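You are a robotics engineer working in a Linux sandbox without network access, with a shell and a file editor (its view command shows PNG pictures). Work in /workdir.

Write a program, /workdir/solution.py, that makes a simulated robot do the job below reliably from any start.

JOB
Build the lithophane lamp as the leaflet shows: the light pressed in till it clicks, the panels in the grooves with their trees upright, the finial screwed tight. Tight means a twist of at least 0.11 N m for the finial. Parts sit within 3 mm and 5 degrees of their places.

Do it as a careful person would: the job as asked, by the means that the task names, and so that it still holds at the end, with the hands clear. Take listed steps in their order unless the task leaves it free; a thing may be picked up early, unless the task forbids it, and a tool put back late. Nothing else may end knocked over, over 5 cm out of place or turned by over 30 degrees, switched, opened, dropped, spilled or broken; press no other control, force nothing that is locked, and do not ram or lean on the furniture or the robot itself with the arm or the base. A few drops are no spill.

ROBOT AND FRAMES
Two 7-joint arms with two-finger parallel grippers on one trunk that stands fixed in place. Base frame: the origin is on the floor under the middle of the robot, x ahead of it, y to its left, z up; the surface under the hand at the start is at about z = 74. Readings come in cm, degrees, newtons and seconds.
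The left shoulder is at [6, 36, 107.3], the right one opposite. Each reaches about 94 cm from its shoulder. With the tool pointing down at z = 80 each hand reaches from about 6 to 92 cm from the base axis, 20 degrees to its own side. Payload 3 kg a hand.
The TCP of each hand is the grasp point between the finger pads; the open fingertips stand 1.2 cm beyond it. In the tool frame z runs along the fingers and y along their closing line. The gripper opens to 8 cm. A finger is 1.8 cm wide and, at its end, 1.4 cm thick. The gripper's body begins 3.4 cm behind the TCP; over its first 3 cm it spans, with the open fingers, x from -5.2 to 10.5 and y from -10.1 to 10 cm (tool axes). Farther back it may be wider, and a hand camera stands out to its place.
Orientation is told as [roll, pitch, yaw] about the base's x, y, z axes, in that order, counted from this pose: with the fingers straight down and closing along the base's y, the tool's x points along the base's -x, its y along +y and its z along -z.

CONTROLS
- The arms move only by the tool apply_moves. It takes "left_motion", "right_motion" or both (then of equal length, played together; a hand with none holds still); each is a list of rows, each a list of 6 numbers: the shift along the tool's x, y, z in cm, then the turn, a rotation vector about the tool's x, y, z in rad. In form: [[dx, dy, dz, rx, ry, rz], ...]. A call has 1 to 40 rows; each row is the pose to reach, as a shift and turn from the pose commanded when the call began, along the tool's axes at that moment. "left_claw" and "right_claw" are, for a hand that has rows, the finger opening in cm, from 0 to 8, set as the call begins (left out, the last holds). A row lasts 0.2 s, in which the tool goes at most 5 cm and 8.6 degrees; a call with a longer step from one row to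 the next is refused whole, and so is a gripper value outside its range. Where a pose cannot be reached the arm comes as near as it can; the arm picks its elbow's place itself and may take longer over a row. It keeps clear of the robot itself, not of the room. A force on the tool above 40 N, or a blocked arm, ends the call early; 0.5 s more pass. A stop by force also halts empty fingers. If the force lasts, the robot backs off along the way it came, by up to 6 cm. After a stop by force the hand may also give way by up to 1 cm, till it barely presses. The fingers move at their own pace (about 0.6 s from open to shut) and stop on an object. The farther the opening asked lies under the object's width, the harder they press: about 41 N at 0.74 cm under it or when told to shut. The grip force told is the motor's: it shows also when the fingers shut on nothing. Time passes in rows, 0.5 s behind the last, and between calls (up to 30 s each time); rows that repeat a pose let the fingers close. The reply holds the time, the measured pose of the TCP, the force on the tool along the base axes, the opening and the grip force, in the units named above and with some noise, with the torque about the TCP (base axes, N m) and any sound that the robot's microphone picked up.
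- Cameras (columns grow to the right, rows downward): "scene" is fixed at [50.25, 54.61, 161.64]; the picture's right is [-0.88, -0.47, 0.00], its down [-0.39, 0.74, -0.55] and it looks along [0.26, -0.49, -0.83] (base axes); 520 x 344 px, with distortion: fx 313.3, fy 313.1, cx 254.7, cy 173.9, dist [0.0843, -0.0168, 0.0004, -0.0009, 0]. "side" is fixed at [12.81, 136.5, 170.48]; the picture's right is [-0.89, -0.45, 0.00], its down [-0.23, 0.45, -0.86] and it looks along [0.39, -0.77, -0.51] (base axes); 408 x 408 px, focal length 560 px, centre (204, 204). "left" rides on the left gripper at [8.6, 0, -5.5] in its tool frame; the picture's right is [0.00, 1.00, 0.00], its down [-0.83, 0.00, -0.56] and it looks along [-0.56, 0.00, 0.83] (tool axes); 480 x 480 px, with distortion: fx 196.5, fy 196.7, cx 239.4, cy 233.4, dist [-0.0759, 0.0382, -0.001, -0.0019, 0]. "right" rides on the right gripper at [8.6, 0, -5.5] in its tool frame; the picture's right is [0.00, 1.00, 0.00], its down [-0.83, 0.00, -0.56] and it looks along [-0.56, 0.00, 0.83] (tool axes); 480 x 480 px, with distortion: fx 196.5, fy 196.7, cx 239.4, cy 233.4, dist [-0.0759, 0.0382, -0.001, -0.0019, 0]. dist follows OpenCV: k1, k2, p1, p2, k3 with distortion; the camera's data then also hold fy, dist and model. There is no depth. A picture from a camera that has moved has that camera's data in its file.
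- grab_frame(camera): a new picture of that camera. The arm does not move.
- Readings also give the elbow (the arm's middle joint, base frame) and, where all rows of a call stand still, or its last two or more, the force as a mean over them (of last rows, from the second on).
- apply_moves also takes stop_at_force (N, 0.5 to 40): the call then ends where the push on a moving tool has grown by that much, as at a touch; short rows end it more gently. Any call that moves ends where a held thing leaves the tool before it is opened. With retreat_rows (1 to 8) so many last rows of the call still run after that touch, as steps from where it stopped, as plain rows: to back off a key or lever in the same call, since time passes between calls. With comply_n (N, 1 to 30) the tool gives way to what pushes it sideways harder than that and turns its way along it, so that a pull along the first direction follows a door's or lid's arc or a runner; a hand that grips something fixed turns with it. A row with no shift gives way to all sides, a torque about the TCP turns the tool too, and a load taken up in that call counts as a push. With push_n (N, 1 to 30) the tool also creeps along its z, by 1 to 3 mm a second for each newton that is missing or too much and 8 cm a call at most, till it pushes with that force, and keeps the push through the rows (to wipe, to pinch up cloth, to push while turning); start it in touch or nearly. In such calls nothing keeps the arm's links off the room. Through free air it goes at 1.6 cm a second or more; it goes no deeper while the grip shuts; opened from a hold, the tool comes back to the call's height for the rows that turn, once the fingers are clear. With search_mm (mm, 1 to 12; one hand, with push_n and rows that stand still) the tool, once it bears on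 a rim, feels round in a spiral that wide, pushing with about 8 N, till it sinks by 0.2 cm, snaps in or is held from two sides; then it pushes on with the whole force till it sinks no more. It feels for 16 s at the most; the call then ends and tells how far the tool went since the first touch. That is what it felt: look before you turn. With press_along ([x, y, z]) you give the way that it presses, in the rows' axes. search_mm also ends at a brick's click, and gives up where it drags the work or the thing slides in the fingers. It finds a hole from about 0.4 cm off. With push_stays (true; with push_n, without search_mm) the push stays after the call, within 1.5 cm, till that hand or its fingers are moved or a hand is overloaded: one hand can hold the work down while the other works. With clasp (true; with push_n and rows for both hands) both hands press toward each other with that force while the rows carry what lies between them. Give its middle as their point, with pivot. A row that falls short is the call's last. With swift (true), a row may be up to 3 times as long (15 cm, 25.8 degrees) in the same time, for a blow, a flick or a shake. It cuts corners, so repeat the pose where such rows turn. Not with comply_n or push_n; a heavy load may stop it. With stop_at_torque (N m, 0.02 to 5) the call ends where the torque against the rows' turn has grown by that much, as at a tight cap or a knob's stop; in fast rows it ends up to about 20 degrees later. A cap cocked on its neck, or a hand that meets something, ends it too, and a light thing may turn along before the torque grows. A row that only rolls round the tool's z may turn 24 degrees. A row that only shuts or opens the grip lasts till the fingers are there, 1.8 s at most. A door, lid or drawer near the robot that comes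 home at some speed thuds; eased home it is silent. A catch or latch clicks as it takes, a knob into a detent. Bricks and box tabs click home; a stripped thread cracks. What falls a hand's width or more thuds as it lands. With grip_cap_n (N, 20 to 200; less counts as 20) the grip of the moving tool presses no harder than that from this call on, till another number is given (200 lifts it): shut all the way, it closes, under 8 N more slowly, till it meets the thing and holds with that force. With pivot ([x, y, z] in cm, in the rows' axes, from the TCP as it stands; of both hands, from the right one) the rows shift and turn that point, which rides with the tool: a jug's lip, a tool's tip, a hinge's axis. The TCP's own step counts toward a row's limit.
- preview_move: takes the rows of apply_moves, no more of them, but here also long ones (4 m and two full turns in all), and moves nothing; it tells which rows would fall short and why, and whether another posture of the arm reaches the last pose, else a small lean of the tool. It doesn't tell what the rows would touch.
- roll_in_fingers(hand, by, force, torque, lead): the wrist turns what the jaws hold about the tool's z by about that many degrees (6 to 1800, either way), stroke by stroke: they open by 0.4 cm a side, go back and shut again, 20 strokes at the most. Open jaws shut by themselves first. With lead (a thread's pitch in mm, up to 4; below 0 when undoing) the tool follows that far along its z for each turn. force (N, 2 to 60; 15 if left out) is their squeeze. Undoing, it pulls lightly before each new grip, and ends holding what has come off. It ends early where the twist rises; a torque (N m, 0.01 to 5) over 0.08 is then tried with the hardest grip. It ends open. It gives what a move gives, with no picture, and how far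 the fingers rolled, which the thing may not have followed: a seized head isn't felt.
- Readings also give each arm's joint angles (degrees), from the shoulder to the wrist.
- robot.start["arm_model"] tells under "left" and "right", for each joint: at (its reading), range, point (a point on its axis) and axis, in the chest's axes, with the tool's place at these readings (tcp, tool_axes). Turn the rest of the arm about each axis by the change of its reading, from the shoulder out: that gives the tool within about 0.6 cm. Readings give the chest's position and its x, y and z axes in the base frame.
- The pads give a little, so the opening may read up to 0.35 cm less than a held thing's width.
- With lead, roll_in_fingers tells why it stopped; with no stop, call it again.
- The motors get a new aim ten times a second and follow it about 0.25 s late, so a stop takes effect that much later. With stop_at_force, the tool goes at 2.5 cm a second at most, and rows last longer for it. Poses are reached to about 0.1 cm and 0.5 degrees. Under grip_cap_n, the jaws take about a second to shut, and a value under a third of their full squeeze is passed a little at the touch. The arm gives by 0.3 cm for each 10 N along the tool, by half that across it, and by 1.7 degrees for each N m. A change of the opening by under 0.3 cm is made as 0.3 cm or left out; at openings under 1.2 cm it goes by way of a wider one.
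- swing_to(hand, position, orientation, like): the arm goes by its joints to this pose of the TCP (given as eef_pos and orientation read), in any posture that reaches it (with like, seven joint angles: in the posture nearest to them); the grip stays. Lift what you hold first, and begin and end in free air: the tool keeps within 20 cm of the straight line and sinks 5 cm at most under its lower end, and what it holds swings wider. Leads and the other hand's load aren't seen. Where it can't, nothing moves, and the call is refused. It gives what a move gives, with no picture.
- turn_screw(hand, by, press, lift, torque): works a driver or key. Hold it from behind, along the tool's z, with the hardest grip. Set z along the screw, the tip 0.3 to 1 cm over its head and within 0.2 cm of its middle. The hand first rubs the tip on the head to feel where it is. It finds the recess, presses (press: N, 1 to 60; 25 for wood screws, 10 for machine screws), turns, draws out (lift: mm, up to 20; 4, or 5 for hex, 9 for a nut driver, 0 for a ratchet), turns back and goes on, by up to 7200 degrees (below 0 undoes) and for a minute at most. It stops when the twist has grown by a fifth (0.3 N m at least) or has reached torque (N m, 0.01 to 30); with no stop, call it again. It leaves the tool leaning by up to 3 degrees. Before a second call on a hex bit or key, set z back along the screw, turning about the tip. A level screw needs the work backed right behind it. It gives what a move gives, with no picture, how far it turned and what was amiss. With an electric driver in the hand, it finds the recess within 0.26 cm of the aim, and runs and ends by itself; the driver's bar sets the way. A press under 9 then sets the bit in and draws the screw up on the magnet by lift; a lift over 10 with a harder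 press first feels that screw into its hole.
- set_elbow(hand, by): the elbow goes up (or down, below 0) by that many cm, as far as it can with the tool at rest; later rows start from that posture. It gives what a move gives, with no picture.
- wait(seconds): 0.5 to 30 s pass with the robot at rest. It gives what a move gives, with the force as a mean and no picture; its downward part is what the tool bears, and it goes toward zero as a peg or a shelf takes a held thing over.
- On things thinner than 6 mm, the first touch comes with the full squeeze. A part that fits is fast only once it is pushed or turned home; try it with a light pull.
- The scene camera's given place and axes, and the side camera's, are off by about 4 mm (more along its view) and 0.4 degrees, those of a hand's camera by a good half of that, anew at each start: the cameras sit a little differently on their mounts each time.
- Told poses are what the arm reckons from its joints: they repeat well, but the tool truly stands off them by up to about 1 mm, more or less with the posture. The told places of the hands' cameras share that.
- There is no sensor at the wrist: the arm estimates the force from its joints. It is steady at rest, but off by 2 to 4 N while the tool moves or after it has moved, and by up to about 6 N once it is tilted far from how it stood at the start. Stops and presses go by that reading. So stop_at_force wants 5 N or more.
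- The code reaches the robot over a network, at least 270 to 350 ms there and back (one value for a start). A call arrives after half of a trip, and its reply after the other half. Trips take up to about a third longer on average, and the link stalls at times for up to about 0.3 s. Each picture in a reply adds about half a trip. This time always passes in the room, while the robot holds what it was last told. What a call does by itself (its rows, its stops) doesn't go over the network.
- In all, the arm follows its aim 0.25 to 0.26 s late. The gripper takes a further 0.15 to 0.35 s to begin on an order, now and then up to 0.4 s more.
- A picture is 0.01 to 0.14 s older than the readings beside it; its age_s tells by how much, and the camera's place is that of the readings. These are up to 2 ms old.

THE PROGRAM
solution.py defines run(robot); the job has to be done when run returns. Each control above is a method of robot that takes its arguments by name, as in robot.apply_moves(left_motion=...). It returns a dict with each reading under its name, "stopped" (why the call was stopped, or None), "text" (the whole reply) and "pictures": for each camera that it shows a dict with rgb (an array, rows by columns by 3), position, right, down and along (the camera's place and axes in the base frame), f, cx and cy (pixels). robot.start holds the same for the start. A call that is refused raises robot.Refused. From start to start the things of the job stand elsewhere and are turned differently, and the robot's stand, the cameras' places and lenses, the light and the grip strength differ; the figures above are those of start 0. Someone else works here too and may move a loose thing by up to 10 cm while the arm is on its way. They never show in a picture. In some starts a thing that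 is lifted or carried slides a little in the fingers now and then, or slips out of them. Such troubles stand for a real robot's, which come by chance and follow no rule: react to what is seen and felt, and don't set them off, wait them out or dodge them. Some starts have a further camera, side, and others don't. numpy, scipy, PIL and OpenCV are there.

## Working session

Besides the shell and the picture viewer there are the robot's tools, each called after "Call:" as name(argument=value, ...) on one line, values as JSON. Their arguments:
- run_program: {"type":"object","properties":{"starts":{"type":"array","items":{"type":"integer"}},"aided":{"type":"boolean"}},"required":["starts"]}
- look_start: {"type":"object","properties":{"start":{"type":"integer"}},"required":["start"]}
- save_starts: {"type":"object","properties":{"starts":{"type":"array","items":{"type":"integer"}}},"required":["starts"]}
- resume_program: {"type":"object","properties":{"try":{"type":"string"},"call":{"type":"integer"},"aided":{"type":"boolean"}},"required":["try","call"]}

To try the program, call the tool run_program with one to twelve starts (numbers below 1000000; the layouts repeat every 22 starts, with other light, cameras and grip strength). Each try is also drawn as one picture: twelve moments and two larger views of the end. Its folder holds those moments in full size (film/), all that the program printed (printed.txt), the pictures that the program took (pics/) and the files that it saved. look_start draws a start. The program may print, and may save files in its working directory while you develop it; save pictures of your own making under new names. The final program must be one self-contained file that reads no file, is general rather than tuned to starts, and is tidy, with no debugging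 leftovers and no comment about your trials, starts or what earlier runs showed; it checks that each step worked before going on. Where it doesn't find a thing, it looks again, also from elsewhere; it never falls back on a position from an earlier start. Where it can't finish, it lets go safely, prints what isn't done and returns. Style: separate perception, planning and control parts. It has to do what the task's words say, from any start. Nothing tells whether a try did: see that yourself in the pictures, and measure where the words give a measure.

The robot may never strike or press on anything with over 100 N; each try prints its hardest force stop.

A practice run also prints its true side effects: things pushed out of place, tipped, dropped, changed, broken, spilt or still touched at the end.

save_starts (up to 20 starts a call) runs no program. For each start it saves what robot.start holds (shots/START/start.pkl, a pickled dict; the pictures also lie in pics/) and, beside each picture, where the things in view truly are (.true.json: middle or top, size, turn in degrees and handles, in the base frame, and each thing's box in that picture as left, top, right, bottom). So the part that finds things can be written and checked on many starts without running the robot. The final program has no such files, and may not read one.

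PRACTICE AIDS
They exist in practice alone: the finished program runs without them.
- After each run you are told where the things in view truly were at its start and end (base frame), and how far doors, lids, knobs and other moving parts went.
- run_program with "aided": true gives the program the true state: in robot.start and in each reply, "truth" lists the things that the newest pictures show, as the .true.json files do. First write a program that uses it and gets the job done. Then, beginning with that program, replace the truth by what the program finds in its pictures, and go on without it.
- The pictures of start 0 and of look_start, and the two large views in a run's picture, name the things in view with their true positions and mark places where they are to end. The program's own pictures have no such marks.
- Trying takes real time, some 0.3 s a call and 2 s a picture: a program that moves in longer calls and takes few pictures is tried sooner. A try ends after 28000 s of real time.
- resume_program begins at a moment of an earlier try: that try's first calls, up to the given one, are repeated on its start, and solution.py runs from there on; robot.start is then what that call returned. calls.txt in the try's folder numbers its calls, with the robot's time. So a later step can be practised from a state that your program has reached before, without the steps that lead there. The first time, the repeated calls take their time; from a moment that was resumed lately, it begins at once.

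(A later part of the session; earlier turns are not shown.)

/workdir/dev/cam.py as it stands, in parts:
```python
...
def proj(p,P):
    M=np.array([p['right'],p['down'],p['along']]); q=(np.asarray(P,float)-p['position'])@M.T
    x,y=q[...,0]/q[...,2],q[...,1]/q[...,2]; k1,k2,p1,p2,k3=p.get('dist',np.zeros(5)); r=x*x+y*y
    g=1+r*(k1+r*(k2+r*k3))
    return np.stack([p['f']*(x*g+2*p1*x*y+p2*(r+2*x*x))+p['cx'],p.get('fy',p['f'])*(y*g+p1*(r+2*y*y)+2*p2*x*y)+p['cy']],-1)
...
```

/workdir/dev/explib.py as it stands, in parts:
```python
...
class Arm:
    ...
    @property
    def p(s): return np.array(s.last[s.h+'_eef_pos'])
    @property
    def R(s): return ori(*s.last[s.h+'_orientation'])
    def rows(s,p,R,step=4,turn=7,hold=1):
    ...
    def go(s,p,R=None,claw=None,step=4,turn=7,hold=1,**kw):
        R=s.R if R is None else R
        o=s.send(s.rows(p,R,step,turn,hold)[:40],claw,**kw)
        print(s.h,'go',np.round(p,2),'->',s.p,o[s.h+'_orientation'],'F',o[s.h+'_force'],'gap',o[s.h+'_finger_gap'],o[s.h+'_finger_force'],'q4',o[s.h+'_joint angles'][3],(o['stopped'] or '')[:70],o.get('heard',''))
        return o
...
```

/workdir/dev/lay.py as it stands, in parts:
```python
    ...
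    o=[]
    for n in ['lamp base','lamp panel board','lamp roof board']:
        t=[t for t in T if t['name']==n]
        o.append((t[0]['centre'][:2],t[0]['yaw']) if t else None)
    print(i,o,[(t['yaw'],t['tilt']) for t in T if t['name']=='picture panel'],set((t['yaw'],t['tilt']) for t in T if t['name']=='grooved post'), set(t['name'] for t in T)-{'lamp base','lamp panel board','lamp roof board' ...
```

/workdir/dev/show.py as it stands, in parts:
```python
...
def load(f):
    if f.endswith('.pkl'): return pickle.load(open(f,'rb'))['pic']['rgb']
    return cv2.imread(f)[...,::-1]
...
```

View /workdir/view/a.png

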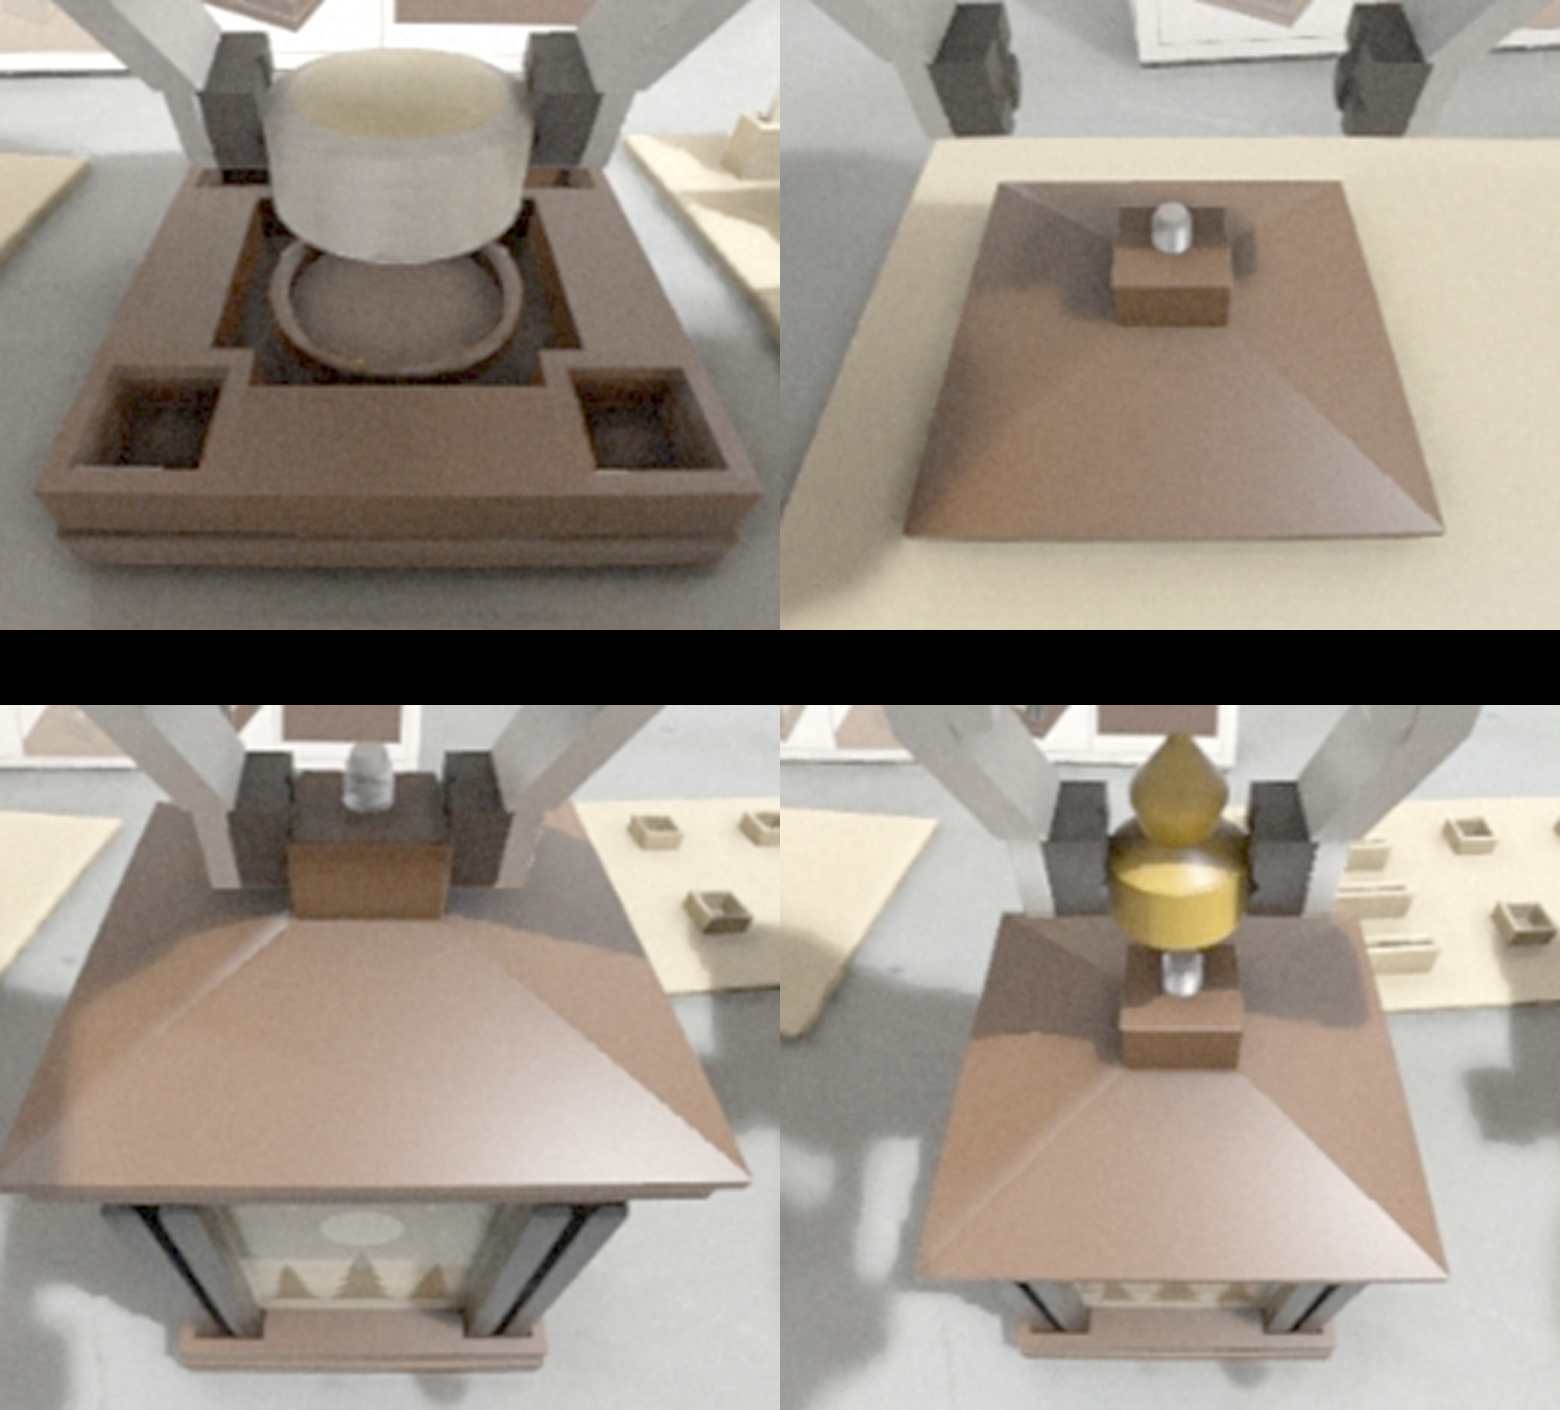

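```bash
mkdir -p /workdir/src && cd /workdir && cat > src/10_geometry.py <<'EOF'
import itertools

import cv2
import numpy as np
from scipy.spatial import ConvexHull
from scipy.spatial.transform import Rotation

# --------------------------------------------------------------------------------------
# Geometry (cm and degrees; a pose is a 4 x 4 matrix)
# --------------------------------------------------------------------------------------

TOOL_DOWN = np.diag([-1.0, 1.0, -1.0, 1.0])
CORNERS = [(1, 1), (1, -1), (-1, -1), (-1, 1)]


def shift(x=0.0, y=0.0, z=0.0):
    pose = np.eye(4)
    pose[:3, 3] = x, y, z
    return pose


def turn(axes, degrees):
    pose = np.eye(4)
    pose[:3, :3] = Rotation.from_euler(axes, degrees, degrees=True).as_matrix()
    return pose


def upright(position, yaw=0.0):
    return shift(*position) @ turn("z", yaw)


def from_row(row):
    """The pose for a shift and a rotation vector (rad)."""
    pose = shift(*row[:3])
    pose[:3, :3] = Rotation.from_rotvec(row[3:]).as_matrix()
    return pose


def to_row(pose):
    return np.r_[pose[:3, 3], Rotation.from_matrix(pose[:3, :3]).as_rotvec()]


def relative(frame, pose):
    return np.linalg.solve(frame, pose)


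def apply(pose, points):
    return np.asarray(points, float) @ pose[:3, :3].T + pose[:3, 3]


def local(pose, points):
    return (np.asarray(points, float) - pose[:3, 3]) @ pose[:3, :3]


def place(pose):
    return pose[:3, 3].copy()


def heading(vector):
    return float(np.degrees(np.arctan2(vector[1], vector[0])))


def yaw_of(pose):
    return wrap(heading(pose[:3, 1]) - 90)


def lean_of(pose):
    return float(np.degrees(np.arccos(np.clip(pose[2, 2], -1, 1))))


def wrap(angle, period=360.0):
    return (angle + period / 2) % period - period / 2


def length(vector):
    return np.linalg.norm(vector, axis=-1)


def unit(vector):
    return vector / (length(vector)[..., None] + 1e-12)


EOF
cat > src/20_shapes.py <<'EOF'
# --------------------------------------------------------------------------------------
# The kit: every shape stands on z = 0 with its axis through the origin
# --------------------------------------------------------------------------------------

def rectangle(half_x, half_y, z, x=0.0, y=0.0):
    return [(x + i * half_x, y + j * half_y, z) for i, j in CORNERS]


def circle(radius, z, sides=32):
    angles = np.linspace(0, 2 * np.pi, sides, endpoint=False)
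    return [(radius * np.cos(a), radius * np.sin(a), z) for a in angles]


def hull(points):
    """The bounding planes of a convex solid."""
    return np.unique(ConvexHull(points).equations.round(6), axis=0)


class Shape:
    """A part as sampled edges, turned surfaces and the convex solids that hide things."""

    SPACING = 0.25

    def __init__(self, name, height, symmetry):
        self.name, self.height, self.symmetry = name, height, symmetry
        self.edges = np.zeros((0, 6))
        self.profile = np.zeros((0, 4))
        self.solids = []

    def _samples(self, start, end):
        start, span = np.array(start, float), np.subtract(end, start)
        count = max(1, round(length(span) / self.SPACING))
        return [np.r_[start + span * (k + 0.5) / count, unit(span)] for k in range(count)]

    def line(self, *points):
        for start, end in zip(points, points[1:]):
            self.edges = np.vstack([self.edges, self._samples(start, end)])

    def loop(self, points):
        self.line(*points, points[0])

    def solid(self, points):
        self.solids.append(hull(points))

    def block(self, lower, upper):
        self.solid(lower + upper)
        self.loop(lower)
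        self.loop(upper)
        for pair in zip(lower, upper):
            self.line(*pair)

    def turned(self, *profile):
        for start, end in zip(profile, profile[1:]):
            self.profile = np.vstack([self.profile, self._samples(start, end)])
            self.solid(circle(*start, 16) + circle(*end, 16))

    def outline(self, eye):
        """Edge points and their directions, with the contours of turned surfaces from eye."""
        r, z, dr, dz = self.profile.T
        cosine = (r + dr / dz * (eye[2] - z)) / max(length(eye[:2]), 1e-6)
        rows = [self.edges]
        for side in (-1, 1):
            angle = np.arctan2(eye[1], eye[0]) + side * np.arccos(np.clip(cosine, -1, 1))
            c, s = np.cos(angle), np.sin(angle)
            rows.append(np.c_[r * c, r * s, z, dr * c, dr * s, dz][abs(cosine) < 1])
        rows = np.vstack(rows)
        return rows[:, :3], rows[:, 3:]


def base_shape(plate=5.6, deck=5.5, pitch=4.0, socket=1.0, pocket=3.4, notch=2.6, ri=2.45, ro=2.85, rh=1.9, top=2.4):
    shape = Shape("base", 2.4, 90)
    shape.block(rectangle(plate, plate, 0), rectangle(plate, plate, 1.2))
    shape.loop(rectangle(deck, deck, top))
    shape.loop(circle(ri, rh))
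    shape.loop(circle(ro, rh))
    near, far = pitch - socket, pitch + socket
    walls = [(far, deck, -deck, deck), (pocket, deck, -near, near),
             (notch, deck, notch, near), (notch, deck, -near, -notch)]
    for angle in (0, 90, 180, 270):
        quarter = turn("z", angle)
        shape.loop(apply(quarter, rectangle(socket, socket, top, pitch, pitch)))
        shape.line(*apply(quarter, [(notch, -notch, top), (pocket, -notch, top),
                                    (pocket, notch, top), (notch, notch, top)]))
        for x0, x1, y0, y1 in walls:
            shape.solid(apply(quarter, list(itertools.product((x0, x1), (y0, y1), (1.1, top)))))
    return shape


def light_shape(r=2.3, h=2.0, lens=1.85, hl=2.0):
    shape = Shape("light", 2.0, 0)
    shape.turned((r, 0), (r, h))
    for radius, z in ((r, 0), (r, h), (lens, hl)):
        shape.loop(circle(radius, z))
    return shape


def post_shape(half=0.9, groove=0.3):
    shape = Shape("post", 10.0, 90)
    rib, middle = (half - groove) / 2, (half + groove) / 2
    for i, j in CORNERS:
        shape.block(*(rectangle(rib, rib, z, i * middle, j * middle) for z in (0, 10)))
    shape.solid(rectangle(0.36, 0.36, 0) + rectangle(0.36, 0.36, 10))
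    return shape


def panel_shape(half=3.55, thick=0.15):
    shape = Shape("panel", 8.0, 180)
    shape.block(rectangle(thick, half, 0), rectangle(thick, half, 8))
    return shape


def roof_shape(eave=5.6, ez=1.0, boss=1.3, bz=2.6, top=3.8, stud=0.4, sz=4.7):
    shape = Shape("roof", 4.7, 90)
    shape.solid(rectangle(5.3, 5.3, 0) + rectangle(5.3, 5.3, ez))
    shape.block(rectangle(eave, eave, ez), rectangle(boss, boss, bz))
    shape.block(rectangle(boss, boss, bz), rectangle(boss, boss, top))
    shape.turned((stud, top), (stud, sz))
    shape.loop(circle(stud, top, 12))
    return shape


def finial_shape(r=1.25, h=1.0, rn=0.45, zn=1.5, rb=0.8, zb=2.1, zt=3.1):
    shape = Shape("finial", 3.1, 0)
    shape.turned((r, 0), (r, h), (rn, zn), (rb, zb), (0.1, zt))
    shape.loop(circle(r, 0))
    shape.loop(circle(r, h))
    return shape


def hand_shape(gap):
    """The gripper as its own camera sees it, a little oversize."""
    shape = Shape("hand", 0.0, 180)
    shape.solid(rectangle(3.4, 11, -3.0) + rectangle(3.4, 11, -9))
    for side in (-1, 1):
        middle = side * (gap / 2 + 0.7)
        shape.solid(rectangle(1.05, 0.85, 1.35, 0, middle) + rectangle(1.05, 0.95, -0.9, 0, middle))
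        shape.solid(rectangle(1.1, 0.6, -0.3, 0, middle + side * 0.6)
                    + rectangle(1.3, 1.5, -3.6, 0, middle + side * 2.6))
    return shape


BASE, LIGHT, POST = base_shape(), light_shape(), post_shape()
PANEL, ROOF, FINIAL = panel_shape(), roof_shape(), finial_shape()


class Part:
    """A shape at a pose. support is the share of its visible edges that the pictures bear out."""

    def __init__(self, shape, pose):
        self.shape, self.pose, self.support = shape, pose, 0.0

    def point(self, x=0.0, y=0.0, z=0.0):
        return apply(self.pose, (x, y, z))

    def hides(self, points, eye):
        """Which of the points lie behind or inside this part, as seen from eye."""
        start = local(self.pose, points)
        ray = local(self.pose, eye) - start
        hidden = np.zeros(len(start), bool)
        for planes in self.shape.solids:
            rate = ray @ planes[:, :3].T + 1e-12
            crossing = -(start @ planes[:, :3].T + planes[:, 3] + 0.02) / rate
            enter = np.where(rate < 0, crossing, 0).max(axis=1, initial=0)
            leave = np.where(rate > 0, crossing, 1).min(axis=1, initial=1)
            hidden |= enter < leave
        return hidden


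EOF
cat > src/30_fit.py <<'EOF'
# --------------------------------------------------------------------------------------
# Perception
# --------------------------------------------------------------------------------------

def spread(x, y, z, roll, pitch, yaw):
    """How far a pose may be off, along and about its own axes."""
    return np.r_[x, y, z, np.radians([roll, pitch, yaw])] + 1e-5


class Mount:
    """How a hand camera truly sits, in the axes of its told pose."""

    def __init__(self):
        self.pose = np.eye(4)


class View:
    """One picture from a hand camera."""

    def __init__(self, picture, mount, hand):
        self.mount, self.hand = mount, hand
        self.told = shift(*picture["position"])
        axes = np.transpose([picture[axis] for axis in ("right", "down", "along")])
        self.told[:3, :3] = Rotation.from_matrix(axes).as_matrix()
        self.focal = np.array([picture["f"], picture.get("fy", picture["f"])])
        self.centre = np.array([picture["cx"], picture["cy"]])
        self.distortion = picture.get("dist", np.zeros(5))
        self.image = cv2.GaussianBlur(np.asarray(picture["rgb"], np.float32), (0, 0), 0.6)

    @property
    def pose(self):
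        return self.told @ self.mount.pose

    def project(self, points):
        x, y, depth = np.moveaxis(local(self.pose, points), -1, 0)
        x, y = x / np.maximum(depth, 0.1), y / np.maximum(depth, 0.1)
        k1, k2, p1, p2, k3 = self.distortion
        r2 = np.minimum(x * x + y * y, 4)
        gain = 1 + r2 * (k1 + r2 * (k2 + r2 * k3))
        bent = [x * gain + 2 * p1 * x * y + p2 * (r2 + 2 * x * x),
                y * gain + 2 * p2 * x * y + p1 * (r2 + 2 * y * y)]
        return np.stack(bent, -1) * self.focal + self.centre

    def shows(self, points, parts=()):
        """Which points are in the frame and hidden neither by the hand nor by the parts."""
        pixels = self.project(points)
        shown = np.all((pixels > 5) & (pixels < np.array(self.image.shape[1::-1]) - 6), axis=-1)
        for part in [self.hand, *parts]:
            shown[shown] = ~part.hides(points[shown], place(self.pose))
        return shown

    def edges(self, part, others=()):
        """The part's visible edge points and their normals in the picture."""
        points, directions = part.shape.outline(local(part.pose, place(self.pose)))
        ahead, points = apply(part.pose, points + 0.01 * directions), apply(part.pose, points)
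        tangents = self.project(ahead) - self.project(points)
        shown = self.shows(points, {part, *others})
        density = np.minimum(length(tangents) * 100 * Shape.SPACING / 3, 1)
        return points[shown], unit(tangents[shown])[:, ::-1] * (1, -1), density[shown]

    def contrast(self, pixels, normals, reach):
        """The colour step across each edge at offsets of up to reach pixels, and its relative size."""
        offsets = np.arange(-reach - 1, reach + 1.01, 0.5)
        across = pixels[:, None] + normals[:, None] * offsets[:, None]
        along = normals[:, None, ::-1] * (1, -1)
        colours = np.mean([sample(self.image, across + along * k) for k in (-2, -1, 0, 1, 2)], axis=0)
        step = length(colours[:, 2:] - colours[:, :-2])
        return offsets[1:-1], step, step / (length(colours[:, 1:-1]) + 60)

    def match(self, points, normals, reach):
        """The offset from each model edge to a picture edge within reach, and how clear that is."""
        offsets, step, strength = self.contrast(self.project(points), normals, reach)
        before, middle, after = step[:, :-2], step[:, 1:-1], step[:, 2:]
        offsets, strength = offsets[1:-1], strength[:, 1:-1]
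        clarity = strength ** 2 / (strength ** 2 + 0.04 ** 2) * ((middle >= before) & (middle > after))
        best = np.arange(len(points)), np.argmax(clarity * np.exp(-(offsets / reach) ** 2), axis=1)
        peak = 0.25 * (after - before)[best] / np.maximum((2 * middle - before - after)[best], 1e-6)
        return offsets[best[1]] + np.clip(peak, -0.25, 0.25), clarity[best]


def sample(image, pixels):
    pixels = pixels.astype(np.float32)
    return cv2.remap(image, pixels[..., 0], pixels[..., 1], cv2.INTER_CUBIC, borderMode=cv2.BORDER_REPLICATE)


def fit(views, free, others=(), reaches=(4, 3, 3, 2, 2, 1.5, 1.5)):
    """Moves parts and camera mounts until the model edges lie on the edges in the pictures.

    free maps each Part or Mount to its spread about the pose that it has now.
    """
    parts = [item for item in free if isinstance(item, Part)]
    slots = {item: slice(6 * k, 6 * k + 6) for k, item in enumerate(free)}
    priors = {item: item.pose for item in free}
    stiffness = np.concatenate(list(free.values())) ** -2.0
    for reach in reaches:
        normal = np.diag(stiffness)
        pull = -stiffness * np.concatenate([to_row(relative(priors[item], item.pose)) for item in free])
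        for part in parts:
            borne = shown = 0.0
            for view in views:
                points, normals, density = view.edges(part, [*parts, *others])
                if not len(points):
                    continue
                offset, clarity = view.match(points, normals, reach)
                weight = density * clarity / (1 + (3 * offset / reach) ** 2) ** 2
                moved = view.project(points[:, None] + 0.01 * np.eye(3)) - view.project(points)[:, None]
                gradient = np.einsum("nij,nj->ni", moved, normals) / 0.01
                jacobian = np.zeros((len(points), len(stiffness)))
                for item, frame, sign in ((part, part.pose, 1), (view.mount, view.pose, -1)):
                    if item in slots:
                        push = sign * gradient @ frame[:3, :3]
                        jacobian[:, slots[item]] = np.c_[push, np.cross(local(frame, points), push)]
                normal += jacobian.T @ (jacobian * weight[:, None])
                pull += jacobian.T @ (offset * weight)
                borne += np.sum(density * clarity * np.exp(-offset ** 2))
                shown += np.sum(density)
            part.support = borne / (shown + 3)
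        step = np.linalg.solve(normal, pull)
        for item, slot in slots.items():
            item.pose = item.pose @ from_row(step[slot])
    return np.sqrt(np.diag(np.linalg.inv(normal)))


EOF
cat > dev/lib.py <<'EOF'
import glob,pickle,sys,types,os
import numpy as np, cv2
np.set_printoptions(precision=3,suppress=True,linewidth=170)
src=''.join(open(f).read() for f in sorted(glob.glob('/workdir/src/[0-8]*.py')))
open('/tmp/sol_all.py','w').write(src)
exec(compile(src,'/tmp/sol_all.py','exec'),globals())
def oldview(f,mounts):
    d=pickle.load(open(f,'rb')); r=d['read']; p=d['pic']
    h=min(('left','right'),key=lambda h:abs(np.linalg.norm(np.array(r[h+'_eef_pos'])-p['position'])-10.2))
    T=shift(*r[h+'_eef_pos'])@turn('xyz',r[h+'_orientation'])@TOOL_DOWN
    v=View(p,mounts[h],Part(hand_shape(r[h+'_finger_gap']),T)); v.truth=d['truth']; v.h=h; v.name=os.path.basename(f)
    return v
NAMES={'lamp base':'BASE','puck light':'LIGHT','grooved post':'POST','picture panel':'PANEL','lamp roof':'ROOF','finial':'FINIAL'}
def tparts(truth,name=None):
    o=[]
    for t in truth:
        if t['name'] in NAMES:
            s=globals()[NAMES[t['name']]]
            if name and s.name!=name: continue
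            p=Part(s,upright(np.array(t['centre'])-[0,0,s.height/2],t['yaw']+(90 if s.name=='panel' else 0))); p.tilt=t['tilt']; o.append(p)
    return o
def overlay(v,parts,others=(),sc=4,box=None,size=None,gam=0.6,hand=False):
    E=[v.edges(p,[*parts,*others]) for p in parts]
    P=np.vstack([v.project(e[0]) for e in E])
    if box is None:
        if len(P)==0: box=(0,0,480,480)
        else:
            lo,hi=P.min(0),P.max(0); c=(lo+hi)/2; r=min(240,max(hi-lo)/2+12); c=np.clip(c,r,480-r); box=[int(c[0]-r),int(c[1]-r),int(c[0]-r)+int(2*r),int(c[1]-r)+int(2*r)]
    if size: sc=size/(box[2]-box[0])
    im=(255*np.clip(v.image[box[1]:box[3],box[0]:box[2]]/255,0,1)**gam).astype(np.uint8)
    im=cv2.resize(im,(round(im.shape[1]*sc),round(im.shape[0]*sc)),interpolation=cv2.INTER_CUBIC)
    for e in E:
        if not len(e[0]): continue
        off,cl=v.match(e[0],e[1],1.5)
        for u,o,c in zip(v.project(e[0]),off,cl):
            q=((u-box[:2]+.5)*sc-.5)
            cv2.circle(im,(int(round(q[0])),int(round(q[1]))),1,(0,255,0) if c*np.exp(-o*o)>.4 else (255,0,0),-1)
    if hand:
        g=np.stack(np.meshgrid(np.arange(-30,30,.25),np.arange(-30,30,.25),[20]),-1).reshape(-1,3); g=apply(v.pose,g)
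        for u in v.project(g[v.hand.hides(g,place(v.pose))]):
            q=((u-box[:2]+.5)*sc-.5); cv2.circle(im,(int(q[0]),int(q[1])),0,(0,0,255),-1)
    return np.ascontiguousarray(im[::-1,::-1])
def sheet(ims,cols,name='a'):
    H=max(i.shape[0] for i in ims);W=max(i.shape[1] for i in ims)
    ims=[cv2.copyMakeBorder(i,0,H-i.shape[0],0,W-i.shape[1],cv2.BORDER_CONSTANT) for i in ims]
    while len(ims)%cols: ims.append(np.zeros_like(ims[0]))
    cv2.imwrite('/workdir/view/'+name+'.png',np.vstack([np.hstack(ims[i:i+cols]) for i in range(0,len(ims),cols)])[...,::-1])
def row(p):
    r=to_row(p); return np.r_[r[:3],np.degrees(r[3:])]
EOF
cat > /tmp/t1.py <<'EOF'
import sys; sys.path.insert(0,'/workdir/dev')
from lib import *
import time
M={'left':Mount(),'right':Mount()}
for h in 'LR':
    V=[oldview(f,M) for f in sorted(glob.glob(f'runs/005_start0/base{h}*.pkl'))]
    for v in V: print(v.name,place(v.hand.pose),yaw_of(v.hand.pose),180-lean_of(v.hand.pose))
    b=tparts(V[0].truth,'base')[0]; l=tparts(V[0].truth,'light')[0]; print(place(b.pose))
    t=time.time()
    sd=fit(V,{b:spread(1,1,.1,.05,.05,5),l:spread(1,1,.1,.05,.05,0),V[0].mount:spread(.25,.25,.3,.3,.3,.3)},reaches=(6,6,5,4,4,3,3,2,2,2,1.5,1.5,1.5,1.5))
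    print(time.time()-t,row(b.pose),b.support,row(l.pose),l.support,'\nmount',row(V[0].mount.pose),sd[-6:])
    if h=='R': sheet([overlay(v,[b,l],size=500,hand=True) for v in V],3)
EOF
python /tmp/t1.py
```

```text
baseL0.pkl [60.18  1.98 83.05] -0.1003490654959478 0.22360670692927442
baseL1.pkl [59.93  1.87 83.13] -89.8 0.09999999999288889
baseL2.pkl [59.84  1.96 83.12] 179.89930187326138 0.41231036554495404
baseL3.pkl [56.59  2.01 80.39] -179.7416281141701 24.60019060574487
baseL4.pkl [59.1   0.89 80.73] -123.97595478097247 26.943998811336854
baseL5.pkl [59.09  0.9  80.71] -123.43332893662554 26.84988048946866
[60.6  2.  74. ]
0.7831346988677979 [ 60.615   1.926  73.956   0.015  -0.013 -91.879] 0.6080603701426778 [ 60.63    1.945  75.165  -0.002  -0.    -82.   ] 0.6339381851893509 
mount [ 0.21  -0.109  0.426 -0.033  0.065 -0.141] [0.028 0.02  0.012 0.001 0.002 0.002]
baseR0.pkl [60.15  1.97 83.12] 0.0 0.0
baseR1.pkl [59.98  2.14 83.06] 90.10034906709092 0.22360670693089446
baseR2.pkl [59.87  2.   83.11] 179.89842919649612 0.4242630994187948
baseR3.pkl [56.65  2.03 80.47] 179.89999999999998 25.099999999999966
baseR4.pkl [62.27  4.52 80.99] 48.49999969538166 30.000604593649143
baseR5.pkl [57.87  4.06 83.43] -44.99739312901343 20.002157747159345
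[60.6  2.  74. ]
0.7641439437866211 [ 60.597   1.941  73.982   0.01   -0.015 -92.087] 0.6737135492483753 [ 60.601   1.934  75.142  -0.      0.001 -82.   ] 0.6301869007624498 
mount [ 0.024 -0.029 -0.301 -0.172  0.161 -0.066] [0.032 0.019 0.01  0.001 0.002 0.003]
```

View /workdir/view/a.png

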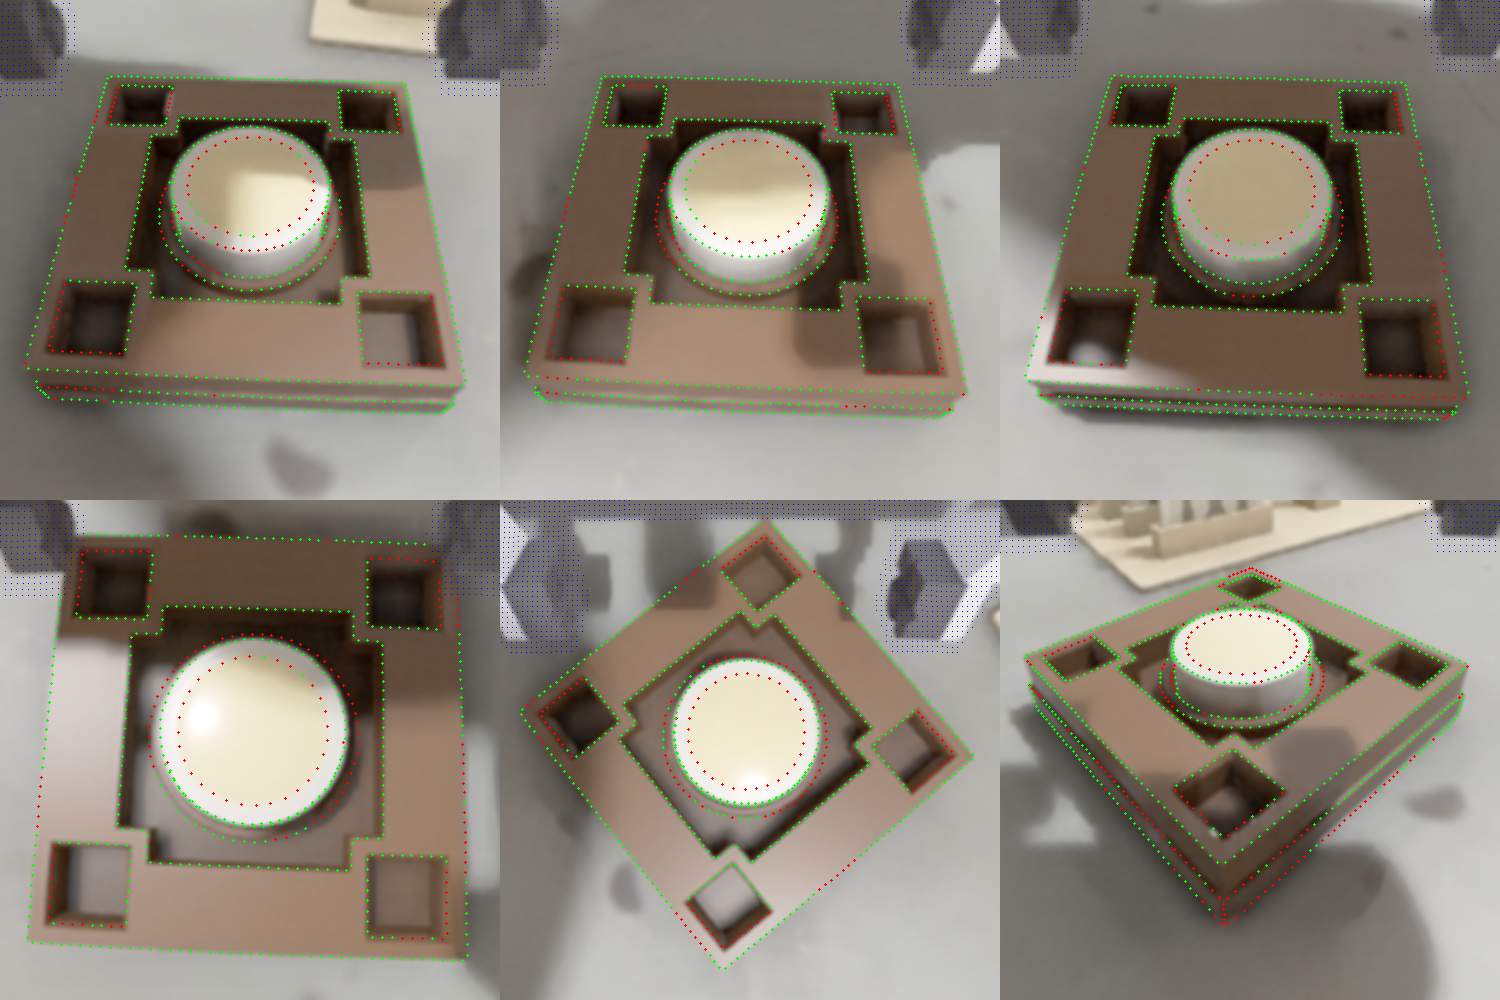

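```bash
cd /workdir && cat >> dev/lib.py <<'EOF'
import inspect
def tune(builder,sets,keys,rounds=3,step=0.04,refit=None,start=None):
    """sets: list of (views, part, others). Coordinate search on the builder's keyword dims."""
    D={k:v.default for k,v in inspect.signature(builder).parameters.items()}; D.update(start or {})
    def score(D):
        sh=builder(**D); a=b=0
        for V,p,o in sets:
            q=Part(sh,p.pose)
            for v in V:
                P,n,d=v.edges(q,o)
                if len(P):
                    off,c=v.match(P,n,2); a+=np.sum(d*c*np.exp(-off**2)); b+=d.sum()
        return a/b
    for r in range(rounds):
        for k in keys:
            xs=np.arange(-2,3)*step; s=[score({**D,k:D[k]+x}) for x in xs]; i=int(np.argmax(s))
            dx=xs[i]
            if 0<i<4: dx+=step*0.5*(s[i+1]-s[i-1])/(2*s[i]-s[i+1]-s[i-1]+1e-12)
            D[k]=round(float(D[k]+dx),3)
        sh=builder(**D)
        for V,p,o in sets: p.shape=sh
        if refit: refit()
        print(round(score(D),3),{k:D[k] for k in keys},flush=True)
    return D
EOF
cat > /tmp/t2.py <<'EOF'
import sys; sys.path.insert(0,'/workdir/dev')
from lib import *
M={'left':Mount(),'right':Mount()}
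S=[]
for h in 'LR':
    V=[oldview(f,M) for f in sorted(glob.glob(f'runs/005_start0/base{h}*.pkl'))]
    b=tparts(V[0].truth,'base')[0]; l=tparts(V[0].truth,'light')[0]; S.append((V,b,l))
def refit(r=(3,2,2,1.5,1.5)):
    for V,b,l in S:
        fit(V,{b:spread(1,1,.1,.05,.05,5),l:spread(1,1,.1,.05,.05,0),V[0].mount:spread(.25,.25,.3,.3,.3,.3)},reaches=r)
        print('  ',row(b.pose),row(l.pose)[:3],row(V[0].mount.pose))
refit((6,6,5,4,4,3,3,2,2,2,1.5))
tune(base_shape,[(V,b,[l]) for V,b,l in S],['plate','deck','pitch','socket','pocket','notch','ro','rh'],4,refit=refit,start=dict(pitch=4.05,socket=1.05))
tune(light_shape,[(V,l,[b]) for V,b,l in S],['r','lens','hl'],3,refit=refit,start=dict(lens=2.0))
EOF
time python /tmp/t2.py
```

```text
   [ 60.616   1.927  73.961   0.013  -0.011 -91.852] [60.63   1.946 75.168] [ 0.205 -0.115  0.421 -0.054  0.082 -0.16 ]
   [ 60.597   1.941  73.98    0.009  -0.014 -92.091] [60.6    1.935 75.139] [ 0.022 -0.024 -0.297 -0.15   0.167 -0.062]
   [ 60.623   1.933  73.982   0.004  -0.009 -91.789] [60.635  1.945 75.179] [ 0.198 -0.15   0.403 -0.198  0.125 -0.225]
   [ 60.599   1.943  73.984   0.016  -0.026 -92.011] [60.601  1.937 75.142] [ 0.005 -0.022 -0.292 -0.157  0.23  -0.136]
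0.74 {'plate': 5.606, 'deck': 5.492, 'pitch': 4.041, 'socket': 1.047, 'pocket': 3.411, 'notch': 2.564, 'ro': 2.77, 'rh': 1.846}
   [ 60.624   1.933  73.987  -0.01   -0.007 -91.765] [60.636  1.945 75.182] [ 0.193 -0.158  0.401 -0.233  0.144 -0.244]
   [ 60.599   1.943  73.985   0.021  -0.035 -91.98 ] [60.6    1.938 75.142] [ 0.    -0.02  -0.289 -0.153  0.247 -0.163]
0.741 {'plate': 5.607, 'deck': 5.49, 'pitch': 4.039, 'socket': 1.046, 'pocket': 3.412, 'notch': 2.564, 'ro': 2.759, 'rh': 1.83}
   [ 60.624   1.934  73.989  -0.023  -0.005 -91.757] [60.636  1.945 75.182] [ 0.191 -0.159  0.402 -0.241  0.151 -0.25 ]
   [ 60.599   1.943  73.985   0.023  -0.043 -91.971] [60.6    1.938 75.141] [-0.001 -0.019 -0.285 -0.151  0.253 -0.171]
0.741 {'plate': 5.606, 'deck': 5.488, 'pitch': 4.038, 'socket': 1.046, 'pocket': 3.412, 'notch': 2.564, 'ro': 2.757, 'rh': 1.835}
   [ 60.624   1.934  73.991  -0.035  -0.004 -91.753] [60.636  1.945 75.182] [ 0.191 -0.16   0.404 -0.247  0.153 -0.253]
   [ 60.599   1.943  73.985   0.025  -0.048 -91.968] [60.6    1.938 75.14 ] [-0.001 -0.019 -0.282 -0.15   0.254 -0.174]
0.741 {'plate': 5.605, 'deck': 5.487, 'pitch': 4.037, 'socket': 1.045, 'pocket': 3.411, 'notch': 2.563, 'ro': 2.757, 'rh': 1.836}
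   [ 60.624   1.934  73.992  -0.044  -0.003 -91.734] [60.634  1.941 75.13 ] [ 0.189 -0.157  0.4   -0.231  0.158 -0.269]
   [ 60.599   1.943  73.985   0.025  -0.053 -91.956] [60.599  1.941 75.101] [ 0.001 -0.017 -0.285 -0.141  0.248 -0.19 ]
0.918 {'r': 2.323, 'lens': 1.92, 'hl': 1.92}
   [ 60.625   1.934  73.994  -0.054  -0.004 -91.721] [60.634  1.94  75.12 ] [ 0.189 -0.16   0.398 -0.243  0.16  -0.281]
   [ 60.599   1.943  73.986   0.026  -0.057 -91.947] [60.599  1.941 75.095] [ 0.    -0.019 -0.287 -0.148  0.252 -0.197]
0.928 {'r': 2.33, 'lens': 1.84, 'hl': 1.84}
   [ 60.625   1.935  73.994  -0.063  -0.005 -91.715] [60.635  1.939 75.118] [ 0.188 -0.163  0.396 -0.251  0.162 -0.286]
   [ 60.6     1.943  73.986   0.026  -0.06  -91.943] [60.599  1.941 75.093] [-0.001 -0.02  -0.288 -0.151  0.256 -0.2  ]
0.929 {'r': 2.332, 'lens': 1.76, 'hl': 1.76}
real	0m21.111s
user	0m20.949s
sys	0m0.123s
```

```bash
cd /workdir && sed -i 's/pitch=4.0, socket=1.0, pocket=3.4, notch=2.6, ri=2.45, ro=2.85, rh=1.9/pitch=4.05, socket=1.05, pocket=3.4, notch=2.6, ri=2.45, ro=2.75, rh=1.8/; s/lens=1.85/lens=2.0/' src/20_shapes.py && python - <<'EOF'
s=open('/workdir/src/30_fit.py').read()
s=s.replace("""        step = length(colours[:, 2:] - colours[:, :-2])
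        return offsets[1:-1], step, step / (length(colours[:, 1:-1]) + 60)
""","""        light = np.maximum(colours, 0) ** GAMMA
        strength = length(colours[:, 2:] - colours[:, :-2]) / (length(colours[:, 1:-1]) + 60)
        return offsets[1:-1], length(light[:, 2:] - light[:, :-2]), strength
""").replace("def spread(","GAMMA = 2.0\n\n\ndef spread(")
open('/workdir/src/30_fit.py','w').write(s)
EOF
cat > /tmp/t2.py <<'EOF'
import sys; sys.path.insert(0,'/workdir/dev')
from lib import *
import lib
for g in (1,1.5,2,2.4):
  lib.GAMMA=g; print('gamma',g)
  M={'left':Mount(),'right':Mount()}
  S=[]
  for h in 'LR':
    V=[oldview(f,M) for f in sorted(glob.glob(f'runs/005_start0/base{h}*.pkl'))]
    b=tparts(V[0].truth,'base')[0]; l=tparts(V[0].truth,'light')[0]; S.append((V,b,l))
  def refit(r=(3,2,2,1.5,1.5)):
    for V,b,l in S:
        fit(V,{b:spread(1,1,.1,.05,.05,5),l:spread(1,1,.1,.05,.05,0),V[0].mount:spread(.25,.25,.3,.3,.3,.3)},reaches=r)
        print('  ',row(b.pose),row(l.pose)[:3],row(V[0].mount.pose))
  refit((6,6,5,4,4,3,3,2,2,2,1.5,1.5,1.5))
  tune(base_shape,[(V,b,[l]) for V,b,l in S],['plate','deck','pitch','socket','pocket','notch','ro','rh'],1)
  tune(light_shape,[(V,l,[b]) for V,b,l in S],['r','lens'],1)
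EOF
time python /tmp/t2.py
```

```text
gamma 1
   [ 60.626   1.93   73.969  -0.008   0.008 -91.859] [60.652  1.945 75.152] [ 0.208 -0.154  0.402 -0.194  0.091 -0.16 ]
   [ 60.6     1.94   73.983   0.009  -0.009 -92.093] [60.597  1.93  75.135] [ 0.027 -0.023 -0.307 -0.159  0.153 -0.073]
0.739 {'plate': 5.608, 'deck': 5.496, 'pitch': 4.044, 'socket': 1.047, 'pocket': 3.414, 'notch': 2.567, 'ro': 2.756, 'rh': 1.829}
0.56 {'r': 2.328, 'lens': 1.92}
gamma 1.5
   [ 60.625   1.931  73.98   -0.002   0.017 -91.8  ] [60.634  1.944 75.117] [ 0.185 -0.129  0.395 -0.11   0.173 -0.209]
   [ 60.599   1.937  73.991   0.005  -0.012 -92.133] [60.602  1.934 75.101] [ 0.035 -0.002 -0.306 -0.089  0.127 -0.051]
0.735 {'plate': 5.61, 'deck': 5.494, 'pitch': 4.04, 'socket': 1.057, 'pocket': 3.428, 'notch': 2.58, 'ro': 2.742, 'rh': 1.81}
0.588 {'r': 2.315, 'lens': 1.92}
gamma 2
   [ 60.625   1.933  74.005  -0.008   0.015 -91.738] [60.634  1.943 75.108] [ 0.175 -0.132  0.375 -0.132  0.209 -0.268]
   [ 60.599   1.936  73.999   0.008  -0.013 -92.11 ] [60.601  1.934 75.087] [ 0.029  0.001 -0.305 -0.075  0.15  -0.071]
0.729 {'plate': 5.616, 'deck': 5.493, 'pitch': 4.038, 'socket': 1.066, 'pocket': 3.438, 'notch': 2.587, 'ro': 2.733, 'rh': 1.799}
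0.588 {'r': 2.306, 'lens': 1.92}
gamma 2.4
   [ 60.626   1.936  74.017  -0.013   0.015 -91.704] [60.636  1.941 75.101] [ 0.172 -0.133  0.365 -0.137  0.22  -0.306]
   [ 60.599   1.935  74.005   0.01   -0.012 -92.091] [60.601  1.935 75.079] [ 0.023  0.002 -0.305 -0.073  0.172 -0.083]
0.718 {'plate': 5.62, 'deck': 5.492, 'pitch': 4.036, 'socket': 1.073, 'pocket': 3.443, 'notch': 2.594, 'ro': 2.725, 'rh': 1.78}
0.585 {'r': 2.302, 'lens': 1.92}
real	0m19.599s
user	0m19.550s
sys	0m0.104s
```

```bash
cd /workdir && sed -i 's/^GAMMA = 2.0/GAMMA = 1.4/' src/30_fit.py && sed -i 's/r=2.3, h=2.0, lens=2.0, hl=2.0/r=2.3, h=1.9, lens=1.9, hl=2.0/' src/20_shapes.py && cat >> dev/lib.py <<'EOF'
def load13(i):
    M={'left':Mount(),'right':Mount()}
    V={int(os.path.basename(f)[:2]):oldview(f,M) for f in sorted(glob.glob(f'/workdir/runs/013_start{i}/*.pkl'))}
    b=tparts(V[4].truth,'base')[0]; l=tparts(V[4].truth,'light')[0]
    R=(6,5,4,4,3,3,2,2,2,1.5,1.5)
    posts=tparts(V[29].truth,'post')
    fit([V[k] for k in (6,9,12,15,18,21,24,27,29)],{b:spread(.02,.02,.01,.05,.05,.5),M['right']:spread(.25,.25,.3,.2,.2,.2)},[l]+posts,R)
    b.support0=b.support
    fit([V[4]],{b:spread(.01,.01,.01,.05,.05,.1),M['left']:spread(.25,.25,.3,.2,.2,.2)},[l],R)
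    return V,M,b,l
EOF
cat > /tmp/t3.py <<'EOF'
import sys; sys.path.insert(0,'/workdir/dev')
from lib import *
SR=[];SF=[];ims=[]
for i in (3,4,7,8,9):
    V,M,b,l=load13(i); print(i,row(M['left'].pose),row(M['right'].pose),b.support0,b.support)
    for k in (30,31,33):
        r=tparts(V[k].truth,'roof')[0]; fit([V[k]],{r:spread(.03,.03,.01,.1,.1,1)}); SR.append(([V[k]],r,[]))
    for k in (34,35):
        r=tparts(V[k].truth,'finial')[0]; fit([V[k]],{r:spread(.03,.03,.01,.1,.1,0)}); SF.append(([V[k]],r,[]))
def refit(S):
    for V,r,o in S:
        r.pose=tparts(V[0].truth,r.shape.name)[0].pose
        fit(V,{r:spread(.04,.04,.02,.1,.1,1 if r.shape.name=='roof' else 0)})
tune(roof_shape,SR,['eave','ez','boss','bz','top','stud'],3,refit=lambda:refit(SR))
tune(finial_shape,SF,['r','h','rn','zn','rb','zb','zt'],3,refit=lambda:refit(SF))
sheet([overlay(V[0],[r],size=390) for V,r,o in SR[:4]+SF[:8]],4)
EOF
time python /tmp/t3.py
```

```text
3 [ 0.068  0.03  -0.599  0.023 -0.104  0.166] [-0.062 -0.137 -0.018 -0.398 -0.109 -0.064] 0.5856032019446297 0.7950634531520163
4 [-0.141  0.163 -0.003 -0.249 -0.133  0.224] [ 0.032 -0.129 -0.035 -0.182 -0.028  0.139] 0.6248332281465543 0.7731554371442281
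7 [ 0.052  0.015 -0.002  0.06  -0.055  0.16 ] [ 0.118 -0.007  0.038 -0.27  -0.106  0.11 ] 0.5667278347124588 0.6413490603549735
8 [-0.051  0.022 -0.17   0.073 -0.07   0.052] [-0.137  0.02  -0.207 -0.052  0.106  0.157] 0.6105729051895578 0.46321012358064423
9 [ 0.232  0.104 -0.047 -0.002 -0.021  0.234] [-0.248  0.081 -0.282 -0.308 -0.104  0.042] 0.5459948908537859 0.7720701918992215
0.608 {'eave': 5.621, 'ez': 1.052, 'boss': 1.292, 'bz': 2.552, 'top': 3.819, 'stud': 0.363}
0.635 {'eave': 5.623, 'ez': 1.061, 'boss': 1.287, 'bz': 2.472, 'top': 3.839, 'stud': 0.36}
0.667 {'eave': 5.624, 'ez': 1.068, 'boss': 1.293, 'bz': 2.392, 'top': 3.859, 'stud': 0.361}
0.322 {'r': 1.236, 'h': 1.08, 'rn': 0.474, 'zn': 1.501, 'rb': 0.802, 'zb': 2.101, 'zt': 3.18}
0.395 {'r': 1.228, 'h': 1.16, 'rn': 0.472, 'zn': 1.496, 'rb': 0.847, 'zb': 2.181, 'zt': 3.26}
0.471 {'r': 1.228, 'h': 1.24, 'rn': 0.474, 'zn': 1.491, 'rb': 0.927, 'zb': 2.238, 'zt': 3.287}
real	0m14.597s
user	0m13.830s
sys	0m0.553s
```

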